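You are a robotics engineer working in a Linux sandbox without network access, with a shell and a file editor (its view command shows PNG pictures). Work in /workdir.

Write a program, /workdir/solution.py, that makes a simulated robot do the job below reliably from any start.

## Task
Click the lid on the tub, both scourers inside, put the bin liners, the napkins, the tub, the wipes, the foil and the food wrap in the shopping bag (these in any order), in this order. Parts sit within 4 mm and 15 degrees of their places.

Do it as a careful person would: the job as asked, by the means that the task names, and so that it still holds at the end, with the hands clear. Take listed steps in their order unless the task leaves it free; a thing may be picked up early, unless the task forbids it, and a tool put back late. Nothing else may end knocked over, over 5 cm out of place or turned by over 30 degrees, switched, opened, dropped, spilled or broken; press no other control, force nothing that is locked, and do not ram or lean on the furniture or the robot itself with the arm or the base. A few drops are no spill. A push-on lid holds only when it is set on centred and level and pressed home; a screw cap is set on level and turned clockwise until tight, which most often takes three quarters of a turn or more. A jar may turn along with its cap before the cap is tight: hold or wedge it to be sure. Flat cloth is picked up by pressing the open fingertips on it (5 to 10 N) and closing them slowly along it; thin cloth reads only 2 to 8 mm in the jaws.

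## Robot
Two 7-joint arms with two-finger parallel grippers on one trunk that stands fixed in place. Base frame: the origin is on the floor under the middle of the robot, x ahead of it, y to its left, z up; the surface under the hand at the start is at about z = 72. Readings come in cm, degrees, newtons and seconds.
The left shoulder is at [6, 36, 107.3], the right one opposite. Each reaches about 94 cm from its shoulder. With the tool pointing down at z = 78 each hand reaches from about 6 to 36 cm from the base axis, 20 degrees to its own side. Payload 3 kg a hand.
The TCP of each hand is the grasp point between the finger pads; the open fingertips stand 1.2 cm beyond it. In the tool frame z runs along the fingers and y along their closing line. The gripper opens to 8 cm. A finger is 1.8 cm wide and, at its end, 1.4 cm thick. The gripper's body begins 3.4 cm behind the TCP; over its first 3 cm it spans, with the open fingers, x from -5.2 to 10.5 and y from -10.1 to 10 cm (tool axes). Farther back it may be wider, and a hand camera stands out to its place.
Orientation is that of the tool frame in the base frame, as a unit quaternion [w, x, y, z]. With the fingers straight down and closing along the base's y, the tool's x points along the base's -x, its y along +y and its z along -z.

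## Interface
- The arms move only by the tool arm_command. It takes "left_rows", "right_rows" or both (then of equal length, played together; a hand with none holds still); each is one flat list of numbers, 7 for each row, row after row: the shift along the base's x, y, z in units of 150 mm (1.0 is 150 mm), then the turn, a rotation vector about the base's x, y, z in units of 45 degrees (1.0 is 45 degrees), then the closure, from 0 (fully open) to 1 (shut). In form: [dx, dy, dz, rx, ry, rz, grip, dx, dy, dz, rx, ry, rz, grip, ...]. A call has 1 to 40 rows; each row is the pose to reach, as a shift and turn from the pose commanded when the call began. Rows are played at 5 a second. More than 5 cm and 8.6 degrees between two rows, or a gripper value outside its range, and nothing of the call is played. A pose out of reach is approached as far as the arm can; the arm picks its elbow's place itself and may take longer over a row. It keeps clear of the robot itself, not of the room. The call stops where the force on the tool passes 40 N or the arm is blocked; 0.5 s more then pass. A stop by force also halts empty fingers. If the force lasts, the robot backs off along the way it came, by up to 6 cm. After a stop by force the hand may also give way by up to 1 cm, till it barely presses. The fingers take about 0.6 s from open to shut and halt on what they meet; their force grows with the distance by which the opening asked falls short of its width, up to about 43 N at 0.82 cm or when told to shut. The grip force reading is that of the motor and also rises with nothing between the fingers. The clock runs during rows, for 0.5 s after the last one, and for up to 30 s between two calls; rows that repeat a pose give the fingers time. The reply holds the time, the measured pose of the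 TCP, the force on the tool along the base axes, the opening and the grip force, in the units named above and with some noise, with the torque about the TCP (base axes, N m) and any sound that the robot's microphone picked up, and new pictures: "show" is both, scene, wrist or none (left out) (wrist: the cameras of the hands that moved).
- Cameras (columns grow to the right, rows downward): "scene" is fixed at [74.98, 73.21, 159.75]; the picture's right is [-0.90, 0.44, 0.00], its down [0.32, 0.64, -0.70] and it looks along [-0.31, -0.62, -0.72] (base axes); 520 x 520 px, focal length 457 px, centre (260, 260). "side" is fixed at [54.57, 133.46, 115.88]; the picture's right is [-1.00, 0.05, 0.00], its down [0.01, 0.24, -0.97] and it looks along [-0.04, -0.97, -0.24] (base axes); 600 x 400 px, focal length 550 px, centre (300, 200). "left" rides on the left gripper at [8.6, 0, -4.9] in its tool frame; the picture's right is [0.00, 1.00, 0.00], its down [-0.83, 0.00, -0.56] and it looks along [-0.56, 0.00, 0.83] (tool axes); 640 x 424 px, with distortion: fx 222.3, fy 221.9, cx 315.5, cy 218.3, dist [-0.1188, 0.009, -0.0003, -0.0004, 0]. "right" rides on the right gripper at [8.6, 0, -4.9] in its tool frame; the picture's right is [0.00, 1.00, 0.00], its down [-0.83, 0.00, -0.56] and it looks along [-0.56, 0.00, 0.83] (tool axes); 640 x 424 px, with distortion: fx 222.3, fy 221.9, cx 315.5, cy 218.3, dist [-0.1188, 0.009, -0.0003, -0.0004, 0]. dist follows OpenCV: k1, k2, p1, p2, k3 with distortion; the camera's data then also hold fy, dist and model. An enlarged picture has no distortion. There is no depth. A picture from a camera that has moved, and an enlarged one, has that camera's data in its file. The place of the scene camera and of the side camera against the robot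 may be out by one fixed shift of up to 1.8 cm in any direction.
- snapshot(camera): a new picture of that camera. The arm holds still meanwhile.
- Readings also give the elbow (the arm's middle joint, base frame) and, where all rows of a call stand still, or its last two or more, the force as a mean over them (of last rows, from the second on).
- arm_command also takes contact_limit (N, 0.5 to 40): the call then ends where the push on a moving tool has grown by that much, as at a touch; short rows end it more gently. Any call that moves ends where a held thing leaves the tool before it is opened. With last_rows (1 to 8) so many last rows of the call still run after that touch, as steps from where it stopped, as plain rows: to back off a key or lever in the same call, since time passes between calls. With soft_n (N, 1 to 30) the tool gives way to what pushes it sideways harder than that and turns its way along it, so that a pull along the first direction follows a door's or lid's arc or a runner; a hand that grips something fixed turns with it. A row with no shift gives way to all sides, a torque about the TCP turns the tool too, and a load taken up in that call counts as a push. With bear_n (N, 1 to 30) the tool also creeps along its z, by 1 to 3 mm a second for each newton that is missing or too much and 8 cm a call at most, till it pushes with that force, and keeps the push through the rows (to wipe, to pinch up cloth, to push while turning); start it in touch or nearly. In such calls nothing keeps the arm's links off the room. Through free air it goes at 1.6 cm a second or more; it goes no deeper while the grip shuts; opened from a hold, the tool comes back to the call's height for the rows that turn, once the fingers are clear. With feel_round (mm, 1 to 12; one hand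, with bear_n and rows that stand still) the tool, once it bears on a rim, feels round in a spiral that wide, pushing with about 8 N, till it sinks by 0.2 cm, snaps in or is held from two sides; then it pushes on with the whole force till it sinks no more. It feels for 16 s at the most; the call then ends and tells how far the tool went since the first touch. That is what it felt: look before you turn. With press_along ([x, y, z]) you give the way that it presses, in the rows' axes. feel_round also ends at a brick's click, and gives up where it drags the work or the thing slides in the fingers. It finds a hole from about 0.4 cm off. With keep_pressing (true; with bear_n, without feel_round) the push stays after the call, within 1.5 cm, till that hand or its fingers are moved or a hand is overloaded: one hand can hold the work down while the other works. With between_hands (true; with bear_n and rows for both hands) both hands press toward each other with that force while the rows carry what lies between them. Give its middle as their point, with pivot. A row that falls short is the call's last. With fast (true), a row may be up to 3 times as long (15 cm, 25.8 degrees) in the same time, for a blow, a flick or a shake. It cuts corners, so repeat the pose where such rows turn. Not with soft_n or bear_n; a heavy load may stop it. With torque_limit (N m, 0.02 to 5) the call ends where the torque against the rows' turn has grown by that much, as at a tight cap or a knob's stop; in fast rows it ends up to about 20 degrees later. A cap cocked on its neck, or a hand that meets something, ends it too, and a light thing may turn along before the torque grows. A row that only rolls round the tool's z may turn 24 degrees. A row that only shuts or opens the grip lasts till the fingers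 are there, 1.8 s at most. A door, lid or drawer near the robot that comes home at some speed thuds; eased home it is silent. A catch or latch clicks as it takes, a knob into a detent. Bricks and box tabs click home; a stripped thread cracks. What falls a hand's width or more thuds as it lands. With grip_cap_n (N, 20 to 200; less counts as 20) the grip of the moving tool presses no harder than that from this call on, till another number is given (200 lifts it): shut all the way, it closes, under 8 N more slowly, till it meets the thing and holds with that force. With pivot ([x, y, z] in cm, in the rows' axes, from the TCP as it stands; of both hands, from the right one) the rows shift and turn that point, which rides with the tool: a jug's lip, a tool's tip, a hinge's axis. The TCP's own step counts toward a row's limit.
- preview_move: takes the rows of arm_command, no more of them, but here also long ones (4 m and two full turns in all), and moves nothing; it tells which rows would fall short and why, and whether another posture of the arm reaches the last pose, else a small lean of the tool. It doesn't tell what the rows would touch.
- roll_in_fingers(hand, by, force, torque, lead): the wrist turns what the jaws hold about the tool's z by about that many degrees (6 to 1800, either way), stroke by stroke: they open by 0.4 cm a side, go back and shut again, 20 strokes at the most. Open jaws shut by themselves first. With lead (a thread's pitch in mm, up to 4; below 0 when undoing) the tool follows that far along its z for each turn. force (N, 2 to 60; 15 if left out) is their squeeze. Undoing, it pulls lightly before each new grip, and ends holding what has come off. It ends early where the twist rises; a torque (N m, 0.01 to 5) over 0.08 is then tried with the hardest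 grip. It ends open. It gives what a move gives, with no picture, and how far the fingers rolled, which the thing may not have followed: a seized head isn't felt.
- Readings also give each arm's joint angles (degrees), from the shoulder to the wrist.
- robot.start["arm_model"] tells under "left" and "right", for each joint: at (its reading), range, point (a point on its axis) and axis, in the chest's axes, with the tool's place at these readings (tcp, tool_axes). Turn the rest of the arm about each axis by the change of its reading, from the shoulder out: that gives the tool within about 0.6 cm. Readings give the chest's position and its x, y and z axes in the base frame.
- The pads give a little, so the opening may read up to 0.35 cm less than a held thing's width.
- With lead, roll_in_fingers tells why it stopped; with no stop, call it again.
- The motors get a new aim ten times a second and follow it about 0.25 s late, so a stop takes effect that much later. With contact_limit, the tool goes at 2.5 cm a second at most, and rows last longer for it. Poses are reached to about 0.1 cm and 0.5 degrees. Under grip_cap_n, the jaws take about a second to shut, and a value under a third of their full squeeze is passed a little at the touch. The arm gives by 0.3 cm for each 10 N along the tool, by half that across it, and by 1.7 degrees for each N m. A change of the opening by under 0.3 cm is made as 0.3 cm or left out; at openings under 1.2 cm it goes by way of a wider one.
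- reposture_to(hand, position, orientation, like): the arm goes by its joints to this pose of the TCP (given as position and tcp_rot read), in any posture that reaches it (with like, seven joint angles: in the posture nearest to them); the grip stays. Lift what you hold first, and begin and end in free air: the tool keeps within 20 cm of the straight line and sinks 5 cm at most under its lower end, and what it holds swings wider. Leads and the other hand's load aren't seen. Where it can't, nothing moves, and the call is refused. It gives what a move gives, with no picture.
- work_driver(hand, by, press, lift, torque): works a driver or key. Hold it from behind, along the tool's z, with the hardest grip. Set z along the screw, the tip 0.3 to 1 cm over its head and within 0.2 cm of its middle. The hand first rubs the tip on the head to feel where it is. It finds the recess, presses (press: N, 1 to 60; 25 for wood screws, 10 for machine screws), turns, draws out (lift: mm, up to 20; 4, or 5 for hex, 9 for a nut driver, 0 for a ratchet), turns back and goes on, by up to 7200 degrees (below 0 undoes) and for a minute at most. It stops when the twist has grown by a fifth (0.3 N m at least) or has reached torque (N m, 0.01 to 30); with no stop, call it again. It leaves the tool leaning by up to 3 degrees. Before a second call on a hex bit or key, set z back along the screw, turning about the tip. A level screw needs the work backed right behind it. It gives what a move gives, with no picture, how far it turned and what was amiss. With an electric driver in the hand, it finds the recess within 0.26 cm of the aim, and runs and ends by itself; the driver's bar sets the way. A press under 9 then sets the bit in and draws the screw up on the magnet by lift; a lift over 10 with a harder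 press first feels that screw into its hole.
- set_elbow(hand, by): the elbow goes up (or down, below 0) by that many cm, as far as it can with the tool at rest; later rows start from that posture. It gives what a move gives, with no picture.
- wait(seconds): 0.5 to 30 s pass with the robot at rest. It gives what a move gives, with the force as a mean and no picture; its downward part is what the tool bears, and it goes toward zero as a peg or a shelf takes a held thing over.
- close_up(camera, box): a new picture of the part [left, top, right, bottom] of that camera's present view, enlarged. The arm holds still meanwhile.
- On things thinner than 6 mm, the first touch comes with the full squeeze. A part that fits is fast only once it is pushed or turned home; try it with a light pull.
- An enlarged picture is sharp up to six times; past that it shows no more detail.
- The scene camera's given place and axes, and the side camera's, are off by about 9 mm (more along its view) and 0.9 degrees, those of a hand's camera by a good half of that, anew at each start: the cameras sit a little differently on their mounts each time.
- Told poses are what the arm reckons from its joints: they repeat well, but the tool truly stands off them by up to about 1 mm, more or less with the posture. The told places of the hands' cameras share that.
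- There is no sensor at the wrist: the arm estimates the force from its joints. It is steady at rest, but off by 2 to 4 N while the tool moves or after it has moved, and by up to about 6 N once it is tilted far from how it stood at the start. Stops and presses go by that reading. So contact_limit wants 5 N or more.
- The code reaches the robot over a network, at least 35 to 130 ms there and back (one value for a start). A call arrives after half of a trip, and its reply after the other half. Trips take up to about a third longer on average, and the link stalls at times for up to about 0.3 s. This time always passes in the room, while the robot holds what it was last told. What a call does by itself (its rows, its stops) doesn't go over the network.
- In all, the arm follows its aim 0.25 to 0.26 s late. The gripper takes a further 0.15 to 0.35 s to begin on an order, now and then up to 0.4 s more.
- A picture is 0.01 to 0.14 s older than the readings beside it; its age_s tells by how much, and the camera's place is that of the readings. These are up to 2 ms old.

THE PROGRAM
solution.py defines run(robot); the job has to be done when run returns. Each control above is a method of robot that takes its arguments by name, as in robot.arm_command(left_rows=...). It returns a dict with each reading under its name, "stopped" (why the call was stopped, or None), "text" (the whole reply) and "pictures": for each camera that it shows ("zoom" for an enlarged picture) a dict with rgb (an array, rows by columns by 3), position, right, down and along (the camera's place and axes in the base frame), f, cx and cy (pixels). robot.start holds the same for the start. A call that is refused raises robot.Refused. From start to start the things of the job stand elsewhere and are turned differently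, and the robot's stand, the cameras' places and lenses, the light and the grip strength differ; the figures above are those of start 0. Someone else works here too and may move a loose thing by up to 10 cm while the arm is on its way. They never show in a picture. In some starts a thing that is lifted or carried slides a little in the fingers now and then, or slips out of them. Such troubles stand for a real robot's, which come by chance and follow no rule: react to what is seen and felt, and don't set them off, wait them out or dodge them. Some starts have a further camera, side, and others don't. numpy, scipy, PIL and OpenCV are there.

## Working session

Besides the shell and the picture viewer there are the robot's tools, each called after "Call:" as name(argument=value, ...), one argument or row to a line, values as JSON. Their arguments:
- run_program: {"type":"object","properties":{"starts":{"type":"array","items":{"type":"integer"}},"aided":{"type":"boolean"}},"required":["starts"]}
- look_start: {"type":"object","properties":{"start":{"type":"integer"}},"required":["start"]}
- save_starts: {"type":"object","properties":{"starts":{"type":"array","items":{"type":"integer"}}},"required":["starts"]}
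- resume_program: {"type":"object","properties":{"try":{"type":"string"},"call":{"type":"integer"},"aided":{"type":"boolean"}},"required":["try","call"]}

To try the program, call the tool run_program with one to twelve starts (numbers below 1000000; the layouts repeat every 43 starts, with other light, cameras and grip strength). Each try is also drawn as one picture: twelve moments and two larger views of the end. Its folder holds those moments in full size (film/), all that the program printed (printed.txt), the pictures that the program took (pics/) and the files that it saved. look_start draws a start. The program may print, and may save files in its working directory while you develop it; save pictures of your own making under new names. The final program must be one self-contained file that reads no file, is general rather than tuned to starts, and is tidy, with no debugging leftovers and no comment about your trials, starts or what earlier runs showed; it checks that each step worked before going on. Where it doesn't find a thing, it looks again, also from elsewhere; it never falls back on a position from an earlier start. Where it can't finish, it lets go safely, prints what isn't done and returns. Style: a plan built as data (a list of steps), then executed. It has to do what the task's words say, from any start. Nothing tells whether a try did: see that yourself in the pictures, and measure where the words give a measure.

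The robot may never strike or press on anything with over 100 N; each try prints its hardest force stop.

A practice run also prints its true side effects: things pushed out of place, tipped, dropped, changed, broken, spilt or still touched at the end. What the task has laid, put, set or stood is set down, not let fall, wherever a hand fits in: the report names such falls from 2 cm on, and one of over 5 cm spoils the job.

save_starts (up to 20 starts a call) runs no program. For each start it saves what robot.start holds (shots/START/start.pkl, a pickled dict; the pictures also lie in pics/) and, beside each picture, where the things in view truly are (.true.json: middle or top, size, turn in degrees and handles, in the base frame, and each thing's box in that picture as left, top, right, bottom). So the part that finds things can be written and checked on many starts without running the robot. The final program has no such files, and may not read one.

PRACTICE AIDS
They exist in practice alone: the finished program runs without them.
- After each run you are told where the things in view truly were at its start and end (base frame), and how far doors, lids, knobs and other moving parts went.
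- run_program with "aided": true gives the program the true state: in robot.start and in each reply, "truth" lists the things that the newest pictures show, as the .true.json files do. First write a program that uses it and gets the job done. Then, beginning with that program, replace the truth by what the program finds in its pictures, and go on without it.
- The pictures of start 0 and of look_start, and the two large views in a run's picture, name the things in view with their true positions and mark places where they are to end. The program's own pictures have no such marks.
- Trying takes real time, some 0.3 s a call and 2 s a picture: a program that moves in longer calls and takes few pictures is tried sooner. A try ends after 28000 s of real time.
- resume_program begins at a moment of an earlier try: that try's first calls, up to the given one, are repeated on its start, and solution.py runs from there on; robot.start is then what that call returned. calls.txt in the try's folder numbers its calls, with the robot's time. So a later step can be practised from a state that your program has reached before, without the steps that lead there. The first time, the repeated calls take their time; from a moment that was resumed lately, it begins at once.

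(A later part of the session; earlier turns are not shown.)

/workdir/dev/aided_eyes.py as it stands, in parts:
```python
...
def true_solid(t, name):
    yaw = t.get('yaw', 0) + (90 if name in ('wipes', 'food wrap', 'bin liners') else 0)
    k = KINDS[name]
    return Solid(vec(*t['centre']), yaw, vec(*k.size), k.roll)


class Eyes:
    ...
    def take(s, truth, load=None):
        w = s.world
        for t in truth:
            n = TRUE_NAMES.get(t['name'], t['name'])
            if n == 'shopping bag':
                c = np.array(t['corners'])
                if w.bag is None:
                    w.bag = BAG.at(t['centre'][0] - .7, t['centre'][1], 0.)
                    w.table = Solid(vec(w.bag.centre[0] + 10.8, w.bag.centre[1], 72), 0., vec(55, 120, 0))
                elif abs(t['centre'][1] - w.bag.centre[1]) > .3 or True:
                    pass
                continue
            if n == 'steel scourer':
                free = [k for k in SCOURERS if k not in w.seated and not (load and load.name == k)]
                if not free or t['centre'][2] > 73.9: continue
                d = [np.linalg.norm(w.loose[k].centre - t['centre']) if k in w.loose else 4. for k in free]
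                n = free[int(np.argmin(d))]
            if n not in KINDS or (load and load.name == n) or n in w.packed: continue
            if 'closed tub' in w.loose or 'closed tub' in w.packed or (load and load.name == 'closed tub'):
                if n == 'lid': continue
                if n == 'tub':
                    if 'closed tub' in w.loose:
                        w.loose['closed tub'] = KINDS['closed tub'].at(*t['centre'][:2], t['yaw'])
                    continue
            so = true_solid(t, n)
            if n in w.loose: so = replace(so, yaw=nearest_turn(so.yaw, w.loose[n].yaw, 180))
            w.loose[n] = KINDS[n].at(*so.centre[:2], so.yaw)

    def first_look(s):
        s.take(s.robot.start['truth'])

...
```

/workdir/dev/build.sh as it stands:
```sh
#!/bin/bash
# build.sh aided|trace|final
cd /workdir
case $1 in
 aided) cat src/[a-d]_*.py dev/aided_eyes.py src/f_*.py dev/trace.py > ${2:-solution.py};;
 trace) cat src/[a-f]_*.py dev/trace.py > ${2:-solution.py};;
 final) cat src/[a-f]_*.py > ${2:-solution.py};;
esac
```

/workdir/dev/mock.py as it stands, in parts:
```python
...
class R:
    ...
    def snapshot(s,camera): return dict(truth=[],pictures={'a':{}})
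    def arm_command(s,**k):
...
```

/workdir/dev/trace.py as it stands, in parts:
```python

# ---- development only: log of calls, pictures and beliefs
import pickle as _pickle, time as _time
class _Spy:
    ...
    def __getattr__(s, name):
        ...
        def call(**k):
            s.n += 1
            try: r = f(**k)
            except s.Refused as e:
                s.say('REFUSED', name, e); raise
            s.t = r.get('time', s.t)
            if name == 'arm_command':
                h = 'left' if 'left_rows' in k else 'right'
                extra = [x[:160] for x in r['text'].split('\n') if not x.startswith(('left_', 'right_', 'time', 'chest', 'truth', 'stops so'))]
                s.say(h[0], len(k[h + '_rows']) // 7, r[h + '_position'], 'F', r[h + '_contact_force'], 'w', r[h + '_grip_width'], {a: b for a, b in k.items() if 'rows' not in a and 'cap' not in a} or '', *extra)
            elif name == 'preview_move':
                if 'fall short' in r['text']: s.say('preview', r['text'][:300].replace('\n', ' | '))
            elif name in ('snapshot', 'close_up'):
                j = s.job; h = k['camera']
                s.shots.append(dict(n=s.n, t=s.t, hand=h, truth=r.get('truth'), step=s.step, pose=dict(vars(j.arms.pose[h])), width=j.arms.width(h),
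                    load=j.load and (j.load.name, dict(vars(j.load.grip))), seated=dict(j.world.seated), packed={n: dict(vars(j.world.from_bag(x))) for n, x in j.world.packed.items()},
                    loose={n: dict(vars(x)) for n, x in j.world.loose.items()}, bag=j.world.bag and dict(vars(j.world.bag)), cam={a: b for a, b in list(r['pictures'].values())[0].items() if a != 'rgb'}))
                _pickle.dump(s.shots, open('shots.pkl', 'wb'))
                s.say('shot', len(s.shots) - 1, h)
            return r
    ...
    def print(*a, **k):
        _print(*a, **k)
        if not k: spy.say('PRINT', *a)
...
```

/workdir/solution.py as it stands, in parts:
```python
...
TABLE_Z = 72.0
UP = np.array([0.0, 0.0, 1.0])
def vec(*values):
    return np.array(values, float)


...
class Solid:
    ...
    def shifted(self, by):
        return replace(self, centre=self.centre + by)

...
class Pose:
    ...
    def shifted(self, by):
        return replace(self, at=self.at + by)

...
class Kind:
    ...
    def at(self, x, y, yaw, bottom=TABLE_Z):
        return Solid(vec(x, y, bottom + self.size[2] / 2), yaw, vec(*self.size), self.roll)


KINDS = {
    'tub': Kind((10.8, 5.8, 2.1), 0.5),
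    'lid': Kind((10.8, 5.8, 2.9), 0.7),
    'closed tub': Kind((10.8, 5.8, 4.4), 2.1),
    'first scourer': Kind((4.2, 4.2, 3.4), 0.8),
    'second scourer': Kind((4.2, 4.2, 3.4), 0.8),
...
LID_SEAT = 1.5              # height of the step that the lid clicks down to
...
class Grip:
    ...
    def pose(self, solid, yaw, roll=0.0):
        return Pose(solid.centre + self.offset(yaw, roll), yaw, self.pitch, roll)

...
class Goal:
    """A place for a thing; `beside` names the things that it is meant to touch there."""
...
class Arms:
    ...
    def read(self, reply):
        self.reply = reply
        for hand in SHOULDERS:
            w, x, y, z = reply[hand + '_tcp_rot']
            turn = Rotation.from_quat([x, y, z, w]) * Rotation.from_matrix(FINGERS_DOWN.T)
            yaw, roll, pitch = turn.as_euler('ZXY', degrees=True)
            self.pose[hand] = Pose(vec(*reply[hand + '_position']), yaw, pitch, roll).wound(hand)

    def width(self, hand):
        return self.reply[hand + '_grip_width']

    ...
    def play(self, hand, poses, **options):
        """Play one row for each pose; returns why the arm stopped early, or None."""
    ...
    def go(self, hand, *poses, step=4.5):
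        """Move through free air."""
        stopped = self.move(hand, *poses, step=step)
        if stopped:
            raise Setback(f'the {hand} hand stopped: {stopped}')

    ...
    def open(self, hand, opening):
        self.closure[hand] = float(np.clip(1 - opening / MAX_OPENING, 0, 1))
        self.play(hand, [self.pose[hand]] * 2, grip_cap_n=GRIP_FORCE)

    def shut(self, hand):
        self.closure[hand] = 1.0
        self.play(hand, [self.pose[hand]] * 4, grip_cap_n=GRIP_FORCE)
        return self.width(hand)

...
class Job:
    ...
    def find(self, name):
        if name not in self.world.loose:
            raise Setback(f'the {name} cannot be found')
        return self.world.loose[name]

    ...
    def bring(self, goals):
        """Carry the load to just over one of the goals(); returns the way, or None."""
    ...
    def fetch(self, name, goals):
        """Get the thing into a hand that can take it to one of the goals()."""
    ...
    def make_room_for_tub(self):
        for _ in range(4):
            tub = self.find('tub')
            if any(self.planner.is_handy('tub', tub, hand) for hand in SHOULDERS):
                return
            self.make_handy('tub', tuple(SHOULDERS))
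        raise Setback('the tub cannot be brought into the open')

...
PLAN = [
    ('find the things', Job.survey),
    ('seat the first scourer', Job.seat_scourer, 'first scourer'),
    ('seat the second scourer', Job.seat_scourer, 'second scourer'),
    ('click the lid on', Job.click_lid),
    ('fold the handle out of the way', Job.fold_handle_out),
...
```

```bash
cd /workdir; python3 - <<'EOF'
s=open('dev/aided_eyes.py').read()
s=s.replace("            so = true_solid(t, n)\n","            if 'yaw' not in t and n in w.loose: t = dict(t, yaw=w.loose[n].yaw - (90 if n in ('wipes', 'food wrap', 'bin liners') else 0))\n            so = true_solid(t, n)\n")
open('dev/aided_eyes.py','w').write(s)
s=open('dev/trace.py').read()
s=s.replace("'truth', 'stops so'))]","'truth', 'stops so', 'left joints', 'right joints'))]")
open('dev/trace.py','w').write(s)
EOF
cat > dev/x1.py <<'EOF'

def x_lid(self):
    A=self.arms; rb=A.robot
    var=int(rb.start['pictures']['left']['rgb'].sum())%2
    def tr(tag):
        r=rb.snapshot(camera=A.working); T={t['name']:t for t in r['truth']}
        print(tag,[(T[n]['centre'],T[n].get('tilt')) for n in('tub','tub lid') if n in T]); return T
    def heard(): return ''.join(x[6:] for x in A.reply['text'].split('\n') if x.startswith('heard'))
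    def seat():
        tub=self.find('tub'); return [Goal(KINDS['lid'].at(*tub.centre[:2],tub.yaw,TABLE_Z+LID_SEAT),beside=('tub',))]
    self.make_room_for_tub(); self.fetch('lid',seat); way=self.bring(seat); h=way.hand
    def press(cap,z0):
        A.closure[h]=1.; A.play(h,[A.pose[h]]*3,grip_cap_n=cap); out=[]
        for i in range(22):
            rb_=rb.arm_command(**{h+'_rows':[0,0,-.1/15,0,0,0,1.]*2}); A.read(rb_)
            f=A.reply[h+'_contact_force']; out.append(f'{A.pose[h].at[2]-z0:.2f}:{f[2]:.0f}{heard()}')
            if heard() or f[2]>36 or A.reply['stopped']: break
        print('press',cap,'ff',A.reply[h+'_finger_force'],'w',A.width(h),f,*out)
    A.go(h,way.end.shifted(.8*UP),step=.5)
    press([30,45][var],way.end.at[2]); A.open(h,8); A.play(h,[A.pose[h]],grip_cap_n=20); A.go(h,way.hover); T=tr('after')
    self.load=None
    for z,step in [(73.4,.3),(73.4,2),(75.2,.3),(75.2,2),(74.3,.3),(74.3,2)]:
        c=T['tub']['centre']; p=replace(way.end,at=vec(c[0],c[1],z),pitch=0)
        A.go(h,p.shifted(3*UP)); A.go(h,p,step=1); w=A.shut(h); s=heard()
        A.go(h,p.shifted(1.8*UP),step=step); s+='/'+heard(); T=tr(f'z{z} step{step} w{w} {s} F{A.reply[h+"_contact_force"][2]}')
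        if T['tub']['centre'][2]<74: break
        A.go(h,p.shifted(.05*UP),step=.5); A.open(h,8)
PLAN[1:]=[('x',x_lid)]
PLAN[0]=('s',lambda s:s.eyes.first_look())
TRIES=1
EOF
dev/build.sh aided; cat dev/x1.py >> solution.py
```

```text
(no output)
```

Call:
run_program(
  starts=[0,1,2,3,4,6,7,8,15,22],
  aided=true,
)

```text
start 0: the program ran to its end; ended at 13 s after 12 calls; force stops 0; side effects: wool lid is still touched; picture: runs/011_start0/film.png
truly, at the start (base frame, cm): tub middle [80.4, 26.1, 73.0], turned -14.0 degrees; steel scourer middle [61.0, 21.6, 73.7], turned 110.0 degrees; steel scourer middle [43.3, 30.6, 73.7], turned 65.0 degrees; tub lid middle [59.6, 31.8, 73.4], turned -167.0 degrees; bin liners middle [46.6, 45.4, 74.6], turned 151.0 degrees; shopping bag middle [52.4, -4.0, 79.2]; napkins middle [78.6, -22.7, 74.1], turned -133.0 degrees; wipes middle [70.1, -43.5, 73.6], turned -162.0 degrees; foil middle [40.5, -36.4, 74.1], turned 93.0 degrees; food wrap middle [52.7, -37.4, 74.1], turned 159.0 degrees
truly, at the end (base frame, cm): tub middle [80.4, 26.1, 73.0], turned -14.0 degrees; steel scourer middle [61.0, 21.6, 73.7], turned 110.0 degrees; steel scourer middle [43.3, 30.6, 73.7], turned 65.0 degrees; tub lid middle [53.5, 32.2, 73.4], turned -169.0 degrees; bin liners middle [46.6, 45.4, 74.6], turned 151.0 degrees; shopping bag middle [52.4, -4.0, 79.2]; napkins middle [78.6, -22.7, 74.1], turned -133.0 degrees; wipes middle [70.1, -43.5, 73.6], turned -162.0 degrees; foil middle [40.5, -36.4, 74.1], turned 93.0 degrees; food wrap middle [52.7, -37.4, 74.1], turned 159.0 degrees
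Setback: the fingers met something over the lid
Not done: x
end 12.5

start 1: the program ran to its end; ended at 97 s after 78 calls; force stops 0; side effects: none; picture: runs/011_start1/film.png
truly, at the start (base frame, cm): tub middle [35.7, 13.4, 73.0], turned -100.0 degrees; steel scourer middle [30.4, 26.6, 73.7], turned 105.0 degrees; steel scourer middle [66.6, -1.4, 73.7], turned 5.0 degrees; tub lid middle [42.1, 35.1, 73.4], turned -46.0 degrees; bin liners middle [55.2, 22.6, 74.6], turned 106.0 degrees; shopping bag middle [42.4, -14.0, 79.2]; napkins middle [60.9, -35.1, 74.1], turned 3.0 degrees; wipes middle [54.4, -56.8, 73.6], turned 76.0 degrees; foil middle [31.7, -43.5, 74.1], turned -88.0 degrees; food wrap middle [39.5, -47.6, 74.1], turned 171.0 degrees
truly, at the end (base frame, cm): tub middle [35.6, 13.4, 73.0], turned -100.0 degrees; steel scourer middle [30.4, 26.6, 73.7], turned 105.0 degrees; steel scourer middle [66.6, -1.4, 73.7], turned 5.0 degrees; tub lid middle [35.6, 13.4, 74.9], turned -100.0 degrees; bin liners middle [55.2, 22.6, 74.6], turned 106.0 degrees; shopping bag middle [42.4, -14.0, 79.2]; napkins middle [60.9, -35.1, 74.1], turned 3.0 degrees; wipes middle [54.4, -56.8, 73.6], turned 76.0 degrees; foil middle [31.7, -43.5, 74.1], turned -88.0 degrees; food wrap middle [39.5, -47.6, 74.1], turned 171.0 degrees
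press 45 ff 29.3 w 5.8 [-1.0, 1.6, 9.7] 0.78:2 0.74:4 0.70:7 0.68:6 0.35:2 0.26:1 0.16:-0 0.13:4 0.12:12 0.02:10 snap
after [([35.7, 13.3, 73.0], 0), ([35.7, 13.3, 74.9], 0)]
z73.4 step0.3 w5.82 / F-1.8 [([35.7, 13.3, 74.9], 1), ([35.7, 13.3, 76.7], 1)]
z73.4 step2 w5.8 / F-0.5 [([35.7, 13.4, 74.9], 0), ([35.7, 13.4, 76.7], 0)]
z75.2 step0.3 w5.8 / F-0.7 [([35.7, 13.5, 74.8], 0), ([35.7, 13.5, 76.7], 0)]
z75.2 step2 w5.8 / F0.2 [([35.6, 13.4, 74.8], 0), ([35.6, 13.4, 76.6], 0)]
z74.3 step0.3 w5.8 / F-2.4 [([35.6, 13.4, 74.8], 0), ([35.6, 13.4, 76.6], 0)]
z74.3 step2 w5.8 / F-0.8 [([35.6, 13.4, 74.8], 0), ([35.6, 13.4, 76.6], 0)]
end 97.3

start 2: the program ran to its end; ended at 104 s after 84 calls; force stops 0; side effects: none; picture: runs/011_start2/film.png
truly, at the start (base frame, cm): tub middle [70.4, 36.2, 73.0], turned 23.0 degrees; steel scourer middle [56.0, 52.4, 73.7], turned -117.0 degrees; steel scourer middle [53.5, 36.6, 73.7], turned -57.0 degrees; tub lid middle [73.3, 47.9, 73.4], turned -12.0 degrees; bin liners middle [88.9, 19.5, 74.6], turned 162.0 degrees; shopping bag middle [62.4, 6.0, 79.2]; napkins middle [85.3, -22.7, 74.1], turned 36.0 degrees; wipes middle [84.5, -34.5, 73.6], turned -95.0 degrees; foil middle [51.1, -26.3, 74.1], turned -80.0 degrees; food wrap middle [63.3, -21.7, 74.1], turned 176.0 degrees
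truly, at the end (base frame, cm): tub middle [70.6, 36.2, 73.0], turned 23.0 degrees; steel scourer middle [56.0, 52.4, 73.7], turned -117.0 degrees; steel scourer middle [53.5, 36.6, 73.7], turned -57.0 degrees; tub lid middle [70.6, 36.2, 74.9], turned 24.0 degrees; bin liners middle [88.9, 19.5, 74.6], turned 162.0 degrees; shopping bag middle [62.4, 6.0, 79.2]; napkins middle [85.3, -22.7, 74.1], turned 36.0 degrees; wipes middle [84.5, -34.5, 73.6], turned -95.0 degrees; foil middle [51.1, -26.3, 74.1], turned -80.0 degrees; food wrap middle [63.3, -21.7, 74.1], turned 176.0 degrees
press 45 ff 39.1 w 5.81 [-3.5, 1.2, 15.7] 0.72:1 0.68:2 0.68:4 0.43:0 0.33:1 0.22:1 0.14:2 0.11:3 0.11:6 0.10:6 0.09:8 0.09:9 0.08:11 0.08:13 0.07:15 -0.02:16 snap
after [([70.6, 36.2, 73.0], 0), ([70.6, 36.2, 74.9], 0)]
z73.4 step0.3 w5.81 / F-2.9 [([70.6, 36.2, 74.9], 0), ([70.6, 36.2, 76.7], 0)]
z73.4 step2 w5.81 / F-2.4 [([70.5, 36.2, 74.8], 1), ([70.5, 36.2, 76.6], 1)]
z75.2 step0.3 w5.81 / F-2.9 [([70.6, 36.3, 74.8], 0), ([70.6, 36.3, 76.6], 0)]
z75.2 step2 w5.81 / F-0.7 [([70.6, 36.3, 74.9], 0), ([70.6, 36.3, 76.7], 0)]
z74.3 step0.3 w5.81 / F-2.7 [([70.6, 36.3, 74.9], 1), ([70.6, 36.3, 76.7], 1)]
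z74.3 step2 w5.81 / F-1.6 [([70.5, 36.3, 74.9], 0), ([70.5, 36.3, 76.7], 0)]
end 104.4

start 3: the program ran to its end; ended at 100 s after 81 calls; force stops 0; side effects: none; picture: runs/011_start3/film.png
truly, at the start (base frame, cm): tub middle [54.2, 21.0, 73.0], turned -43.0 degrees; steel scourer middle [55.7, 37.4, 73.7], turned 162.0 degrees; steel scourer middle [78.1, 24.3, 73.7], turned 59.0 degrees; tub lid middle [39.7, 34.4, 73.4], turned -147.0 degrees; bin liners middle [71.6, 6.5, 74.6], turned -115.0 degrees; shopping bag middle [47.4, -9.0, 79.2]; napkins middle [64.8, -20.5, 74.1], turned -85.0 degrees; wipes middle [69.2, -47.8, 73.6], turned 65.0 degrees; foil middle [37.1, -40.0, 74.1], turned -81.0 degrees; food wrap middle [46.1, -36.2, 74.1], turned -180.0 degrees
truly, at the end (base frame, cm): tub middle [54.1, 21.0, 73.0], turned -43.0 degrees; steel scourer middle [55.7, 37.4, 73.7], turned 162.0 degrees; steel scourer middle [78.1, 24.3, 73.7], turned 59.0 degrees; tub lid middle [54.1, 21.0, 74.9], turned 137.0 degrees; bin liners middle [71.6, 6.5, 74.6], turned -115.0 degrees; shopping bag middle [47.4, -9.0, 79.2]; napkins middle [64.8, -20.5, 74.1], turned -85.0 degrees; wipes middle [69.2, -47.8, 73.6], turned 65.0 degrees; foil middle [37.1, -40.0, 74.1], turned -81.0 degrees; food wrap middle [46.1, -36.2, 74.1], turned -180.0 degrees
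press 30 ff 28.8 w 5.79 [1.2, 0.9, 3.6] 0.68:1 0.60:1 0.60:8 0.59:5 0.59:8 0.58:13 0.56:13 0.56:15 0.55:15 0.54:18 0.54:20 0.52:22 -0.15:4 snap
after [([54.1, 21.0, 73.0], 0), ([54.1, 21.0, 74.9], 0)]
z73.4 step0.3 w5.79 / F-0.8 [([54.2, 20.9, 74.8], 0), ([54.2, 20.9, 76.6], 0)]
z73.4 step2 w5.81 / F-0.4 [([54.1, 21.0, 74.9], 0), ([54.1, 21.0, 76.7], 0)]
z75.2 step0.3 w5.79 / F0.3 [([54.1, 21.0, 74.9], 0), ([54.1, 21.0, 76.7], 0)]
z75.2 step2 w5.79 / F-1.4 [([54.1, 21.0, 74.9], 0), ([54.1, 21.0, 76.7], 0)]
z74.3 step0.3 w5.81 / F-1.0 [([54.1, 21.0, 74.8], 0), ([54.1, 21.0, 76.6], 0)]
z74.3 step2 w5.81 / F-1.4 [([54.1, 20.9, 74.7], 1), ([54.1, 20.9, 76.5], 1)]
end 100.0

start 4: the program ran to its end; ended at 71 s after 60 calls; force stops 0; side effects: wool lid is still touched; picture: runs/011_start4/film.png
truly, at the start (base frame, cm): tub middle [55.8, 50.7, 73.0], turned -84.0 degrees; steel scourer middle [49.6, 41.0, 73.7], turned 81.0 degrees; steel scourer middle [62.9, 31.6, 73.7], turned 46.0 degrees; tub lid middle [75.4, 38.5, 73.4], turned 140.0 degrees; bin liners middle [88.9, 30.7, 74.6], turned -171.0 degrees; shopping bag middle [62.4, 6.0, 79.2]; napkins middle [70.4, -21.5, 74.1], turned -71.0 degrees; wipes middle [81.6, -22.3, 73.6], turned 168.0 degrees; foil middle [51.3, -33.9, 74.1], turned -91.0 degrees; food wrap middle [57.8, -30.5, 74.1], turned 1.0 degrees
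truly, at the end (base frame, cm): tub middle [56.2, 50.6, 73.0], turned -84.0 degrees; steel scourer middle [49.6, 41.0, 73.7], turned 81.0 degrees; steel scourer middle [62.9, 31.6, 73.7], turned 46.0 degrees; tub lid middle [56.0, 50.8, 77.1], turned 96.0 degrees; bin liners middle [88.9, 30.7, 74.6], turned -171.0 degrees; shopping bag middle [62.4, 6.0, 79.2]; napkins middle [70.4, -21.5, 74.1], turned -71.0 degrees; wipes middle [81.6, -22.3, 73.6], turned 168.0 degrees; foil middle [51.3, -33.9, 74.1], turned -91.0 degrees; food wrap middle [57.8, -30.5, 74.1], turned 1.0 degrees
press 30 ff 31.1 w 5.81 [-3.3, -2.1, 32.7] 0.70:0 0.60:0 0.59:3 0.55:5 0.53:7 0.52:6 0.40:8 0.33:7 0.28:10 0.24:11 0.23:14 0.23:11 0.24:14 0.23:22 0.23:25 0.21:24 0.19:23 0.16:26 0.14:29 0.12:31 0.11:35 0.10:33
after [([56.1, 50.6, 73.0], 0), ([56.1, 50.8, 75.2], 3)]
z73.4 step0.3 w5.81 / F-1.8 [([56.1, 50.6, 74.9], 0), ([56.1, 50.9, 77.1], 3)]
z73.4 step2 w5.81 / F-2.1 [([56.2, 50.6, 73.0], 0), ([56.0, 50.9, 77.1], 3)]
end 70.6

start 6: the program ran to its end; ended at 74 s after 67 calls; force stops 0; side effects: wool lid is still touched; picture: runs/011_start6/film.png
truly, at the start (base frame, cm): tub middle [61.2, 35.8, 73.0], turned -105.0 degrees; steel scourer middle [49.5, 42.1, 73.7], turned 87.0 degrees; steel scourer middle [40.9, 20.8, 73.7], turned -34.0 degrees; tub lid middle [52.8, 21.4, 73.4], turned 94.0 degrees; bin liners middle [79.1, 16.4, 74.6], turned 157.0 degrees; shopping bag middle [52.4, -4.0, 79.2]; napkins middle [72.3, -30.3, 74.1], turned -130.0 degrees; wipes middle [69.3, -47.3, 73.6], turned -128.0 degrees; foil middle [41.6, -31.6, 74.1], turned -100.0 degrees; food wrap middle [50.7, -33.5, 74.1], turned 179.0 degrees
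truly, at the end (base frame, cm): tub middle [61.3, 35.7, 73.0], turned -105.0 degrees; steel scourer middle [49.5, 42.1, 73.7], turned 87.0 degrees; steel scourer middle [40.9, 20.8, 73.7], turned -34.0 degrees; tub lid middle [61.4, 36.0, 77.1], turned 75.0 degrees; bin liners middle [79.1, 16.4, 74.6], turned 157.0 degrees; shopping bag middle [52.4, -4.0, 79.2]; napkins middle [72.3, -30.3, 74.1], turned -130.0 degrees; wipes middle [69.3, -47.3, 73.6], turned -128.0 degrees; foil middle [41.6, -31.6, 74.1], turned -100.0 degrees; food wrap middle [50.7, -33.5, 74.1], turned 179.0 degrees
press 30 ff 21.3 w 5.81 [-5.4, 1.4, 29.2] 0.74:-1 0.64:-0 0.55:0 0.55:2 0.54:5 0.54:7 0.53:9 0.53:12 0.53:14 0.54:16 0.52:17 0.46:19 -0.07:10 -0.08:12 -0.08:14 -0.08:16 -0.08:19 -0.09:21 -0.09:22 -0.07:25 -0.08:27 -0.09:29
after [([61.3, 35.6, 73.0], 0), ([61.4, 35.8, 75.2], 3)]
z73.4 step0.3 w5.81 / F-1.3 [([61.3, 35.6, 74.7], 0), ([61.4, 35.8, 76.9], 4)]
z73.4 step2 w5.81 / F-1.7 [([61.3, 35.7, 74.8], 0), ([61.4, 35.9, 77.0], 4)]
z75.2 step0.3 w5.81 / F-0.8 [([61.3, 35.7, 73.0], 0), ([61.4, 36.0, 77.1], 4)]
end 74.1

start 7: the program ran to its end; ended at 97 s after 83 calls; force stops 0; side effects: none; picture: runs/011_start7/film.png
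truly, at the start (base frame, cm): tub middle [39.6, 16.6, 73.0], turned 133.0 degrees; steel scourer middle [39.3, 40.6, 73.7], turned 142.0 degrees; steel scourer middle [51.7, 19.4, 73.7], turned -32.0 degrees; tub lid middle [64.1, 24.3, 73.4], turned -30.0 degrees; bin liners middle [70.2, 10.3, 74.6], turned 49.0 degrees; shopping bag middle [47.4, -9.0, 79.2]; napkins middle [72.4, -26.4, 74.1], turned 104.0 degrees; wipes middle [57.4, -50.0, 73.6], turned -111.0 degrees; foil middle [36.5, -38.9, 74.1], turned -92.0 degrees; food wrap middle [46.1, -40.9, 74.1], turned 2.0 degrees
truly, at the end (base frame, cm): tub middle [39.8, 16.6, 73.0], turned 133.0 degrees; steel scourer middle [39.3, 40.6, 73.7], turned 142.0 degrees; steel scourer middle [51.7, 19.4, 73.7], turned -32.0 degrees; tub lid middle [39.8, 16.6, 74.9], turned -47.0 degrees; bin liners middle [70.2, 10.3, 74.6], turned 49.0 degrees; shopping bag middle [47.4, -9.0, 79.2]; napkins middle [72.4, -26.4, 74.1], turned 104.0 degrees; wipes middle [57.4, -50.0, 73.6], turned -111.0 degrees; foil middle [36.5, -38.9, 74.1], turned -92.0 degrees; food wrap middle [46.1, -40.9, 74.1], turned 2.0 degrees
press 45 ff 21.6 w 5.8 [-4.4, 5.4, 18.0] 0.79:1 0.69:2 0.56:2 0.45:2 0.36:1 0.24:1 0.13:1 0.06:0 0.03:3 0.02:4 0.01:6 0.01:9 -0.01:12 -0.02:14 -0.12:18 snap
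after [([39.7, 16.5, 73.0], 0), ([39.7, 16.5, 74.9], 0)]
z73.4 step0.3 w5.8 / F-0.3 [([39.7, 16.6, 74.8], 0), ([39.7, 16.6, 76.6], 0)]
z73.4 step2 w5.8 / F-2.5 [([39.7, 16.6, 74.9], 1), ([39.7, 16.6, 76.7], 1)]
z75.2 step0.3 w5.8 / F-1.4 [([39.8, 16.6, 75.0], 0), ([39.8, 16.6, 76.8], 0)]
z75.2 step2 w5.8 / F-1.0 [([39.7, 16.7, 74.9], 0), ([39.7, 16.7, 76.7], 0)]
z74.3 step0.3 w5.8 / F-0.1 [([39.7, 16.7, 74.9], 1), ([39.7, 16.7, 76.7], 1)]
z74.3 step2 w5.8 / F-0.2 [([39.8, 16.7, 74.9], 0), ([39.7, 16.7, 76.7], 0)]
end 97.1

start 8: the program ran to its end; ended at 104 s after 81 calls; force stops 0; side effects: none; picture: runs/011_start8/film.png
truly, at the start (base frame, cm): tub middle [43.8, 28.5, 73.0], turned -180.0 degrees; steel scourer middle [61.2, 23.3, 73.7], turned 29.0 degrees; steel scourer middle [33.4, 42.9, 73.7], turned -146.0 degrees; tub lid middle [50.0, 41.0, 73.4], turned -89.0 degrees; bin liners middle [63.7, 40.8, 74.6], turned -56.0 degrees; shopping bag middle [47.4, 1.0, 79.2]; napkins middle [73.8, -14.0, 74.1], turned 51.0 degrees; wipes middle [55.9, -36.6, 73.6], turned -34.0 degrees; foil middle [36.2, -40.2, 74.1], turned -85.0 degrees; food wrap middle [43.9, -29.5, 74.1], turned -177.0 degrees
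truly, at the end (base frame, cm): tub middle [43.5, 27.9, 73.0], turned -179.0 degrees; steel scourer middle [61.2, 23.3, 73.7], turned 29.0 degrees; steel scourer middle [33.4, 42.9, 73.7], turned -146.0 degrees; tub lid middle [43.5, 27.9, 74.9], turned 0.0 degrees; bin liners middle [63.7, 40.8, 74.6], turned -56.0 degrees; shopping bag middle [47.4, 1.0, 79.2]; napkins middle [73.8, -14.0, 74.1], turned 51.0 degrees; wipes middle [55.9, -36.6, 73.6], turned -34.0 degrees; foil middle [36.2, -40.2, 74.1], turned -85.0 degrees; food wrap middle [43.9, -29.5, 74.1], turned -177.0 degrees
press 45 ff 32.3 w 5.8 [-1.1, -1.8, 13.8] 0.71:0 0.62:0 0.60:3 0.40:0 0.28:0 0.17:1 0.05:1 0.01:2 0.00:4 0.01:8 0.00:10 -0.02:13 -0.10:14 snap
after [([43.7, 28.4, 73.0], 0), ([43.7, 28.4, 74.9], 0)]
z73.4 step0.3 w5.8 / F0.0 [([43.6, 28.3, 74.8], 0), ([43.6, 28.3, 76.6], 0)]
z73.4 step2 w5.8 / F0.1 [([43.8, 28.2, 74.9], 0), ([43.8, 28.2, 76.7], 0)]
z75.2 step0.3 w5.8 / F0.3 [([43.6, 28.2, 74.9], 0), ([43.6, 28.2, 76.7], 0)]
z75.2 step2 w5.8 / F0.8 [([43.6, 28.1, 74.9], 1), ([43.6, 28.1, 76.7], 1)]
z74.3 step0.3 w5.8 / F0.0 [([43.6, 28.0, 74.9], 0), ([43.6, 28.0, 76.7], 0)]
z74.3 step2 w5.8 / F0.7 [([43.6, 28.0, 74.8], 0), ([43.6, 28.0, 76.6], 0)]
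end 104.2

start 15: the program ran to its end; ended at 101 s after 84 calls; force stops 0; side effects: none; picture: runs/011_start15/film.png
truly, at the start (base frame, cm): tub middle [68.2, 35.8, 73.0], turned -47.0 degrees; steel scourer middle [74.6, 23.5, 73.7], turned 7.0 degrees; steel scourer middle [51.2, 21.6, 73.7], turned 28.0 degrees; tub lid middle [55.0, 35.9, 73.4], turned 0.0 degrees; bin liners middle [61.9, 20.5, 74.6], turned -36.0 degrees; shopping bag middle [62.4, -4.0, 79.2]; napkins middle [85.1, -22.1, 74.1], turned 40.0 degrees; wipes middle [91.0, -37.6, 73.6], turned 77.0 degrees; foil middle [50.7, -36.5, 74.1], turned -97.0 degrees; food wrap middle [59.5, -32.4, 74.1], turned 178.0 degrees
truly, at the end (base frame, cm): tub middle [68.7, 36.0, 73.0], turned -47.0 degrees; steel scourer middle [74.6, 23.5, 73.7], turned 7.0 degrees; steel scourer middle [51.2, 21.6, 73.7], turned 28.0 degrees; tub lid middle [68.7, 36.0, 74.9], turned -47.0 degrees; bin liners middle [61.9, 20.5, 74.6], turned -36.0 degrees; shopping bag middle [62.4, -4.0, 79.2]; napkins middle [85.1, -22.1, 74.1], turned 40.0 degrees; wipes middle [91.0, -37.6, 73.6], turned 77.0 degrees; foil middle [50.7, -36.5, 74.1], turned -97.0 degrees; food wrap middle [59.5, -32.4, 74.1], turned 178.0 degrees
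press 45 ff 25.7 w 5.81 [-1.4, 1.5, 16.6] 0.72:1 0.67:2 0.67:4 0.66:6 0.30:1 0.21:0 0.10:2 0.07:4 0.06:4 0.06:6 0.06:8 0.05:10 0.05:12 0.05:14 0.04:16 -0.07:17 snap
after [([68.3, 35.8, 73.0], 0), ([68.3, 35.8, 74.9], 0)]
z73.4 step0.3 w5.81 / F0.4 [([68.3, 35.9, 74.8], 1), ([68.3, 35.9, 76.6], 1)]
z73.4 step2 w5.81 / F-0.9 [([68.4, 35.9, 74.8], 1), ([68.3, 35.9, 76.6], 1)]
z75.2 step0.3 w5.81 / F0.2 [([68.4, 35.9, 74.8], 0), ([68.4, 36.0, 76.6], 0)]
z75.2 step2 w5.81 / F-0.7 [([68.5, 35.9, 74.8], 0), ([68.5, 35.9, 76.6], 0)]
z74.3 step0.3 w5.81 / F-0.6 [([68.6, 35.9, 74.8], 0), ([68.6, 35.9, 76.6], 0)]
z74.3 step2 w5.81 / F-1.3 [([68.5, 35.9, 74.9], 1), ([68.6, 35.9, 76.7], 1)]
end 101.4

start 22: the program ran to its end; ended at 102 s after 82 calls; force stops 0; side effects: none; picture: runs/011_start22/film.png
truly, at the start (base frame, cm): tub middle [35.9, 21.6, 73.0], turned -102.0 degrees; steel scourer middle [57.0, 29.9, 73.7], turned -77.0 degrees; steel scourer middle [32.2, 35.4, 73.7], turned 72.0 degrees; tub lid middle [47.6, 27.1, 73.4], turned -110.0 degrees; bin liners middle [63.3, 13.3, 74.6], turned 153.0 degrees; shopping bag middle [42.4, -4.0, 79.2]; napkins middle [53.4, -24.1, 74.1], turned 8.0 degrees; wipes middle [67.0, -41.3, 73.6], turned -176.0 degrees; foil middle [32.0, -41.0, 74.1], turned 94.0 degrees; food wrap middle [42.3, -39.3, 74.1], turned 179.0 degrees
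truly, at the end (base frame, cm): tub middle [35.8, 21.7, 73.0], turned -101.0 degrees; steel scourer middle [57.0, 29.9, 73.7], turned -77.0 degrees; steel scourer middle [32.2, 35.4, 73.7], turned 72.0 degrees; tub lid middle [35.8, 21.7, 74.9], turned 78.0 degrees; bin liners middle [63.3, 13.3, 74.6], turned 153.0 degrees; shopping bag middle [42.4, -4.0, 79.2]; napkins middle [53.4, -24.1, 74.1], turned 8.0 degrees; wipes middle [67.0, -41.3, 73.6], turned -176.0 degrees; foil middle [32.0, -41.0, 74.1], turned 94.0 degrees; food wrap middle [42.3, -39.3, 74.1], turned 179.0 degrees
press 30 ff 24.7 w 5.81 [3.2, 1.7, 12.7] 0.78:0 0.67:-1 0.60:1 0.59:8 0.59:12 0.58:15 0.56:21 0.25:3 0.02:5 -0.05:7 -0.06:9 -0.08:13 -0.17:13 snap
after [([35.9, 21.7, 73.0], 0), ([35.9, 21.7, 74.9], 0)]
z73.4 step0.3 w5.81 / F-0.4 [([35.8, 21.7, 74.7], 0), ([35.8, 21.7, 76.6], 0)]
z73.4 step2 w5.81 / F0.0 [([35.8, 21.8, 74.9], 0), ([35.8, 21.8, 76.7], 0)]
z75.2 step0.3 w5.81 / F-0.4 [([35.8, 21.7, 74.9], 0), ([35.8, 21.7, 76.7], 0)]
z75.2 step2 w5.81 / F-2.2 [([35.8, 21.6, 74.8], 0), ([35.8, 21.6, 76.6], 0)]
z74.3 step0.3 w5.81 / F-0.5 [([35.8, 21.7, 74.9], 0), ([35.8, 21.7, 76.7], 0)]
z74.3 step2 w5.81 / F-1.7 [([35.8, 21.7, 74.8], 0), ([35.8, 21.7, 76.6], 0)]
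end 102.2
```

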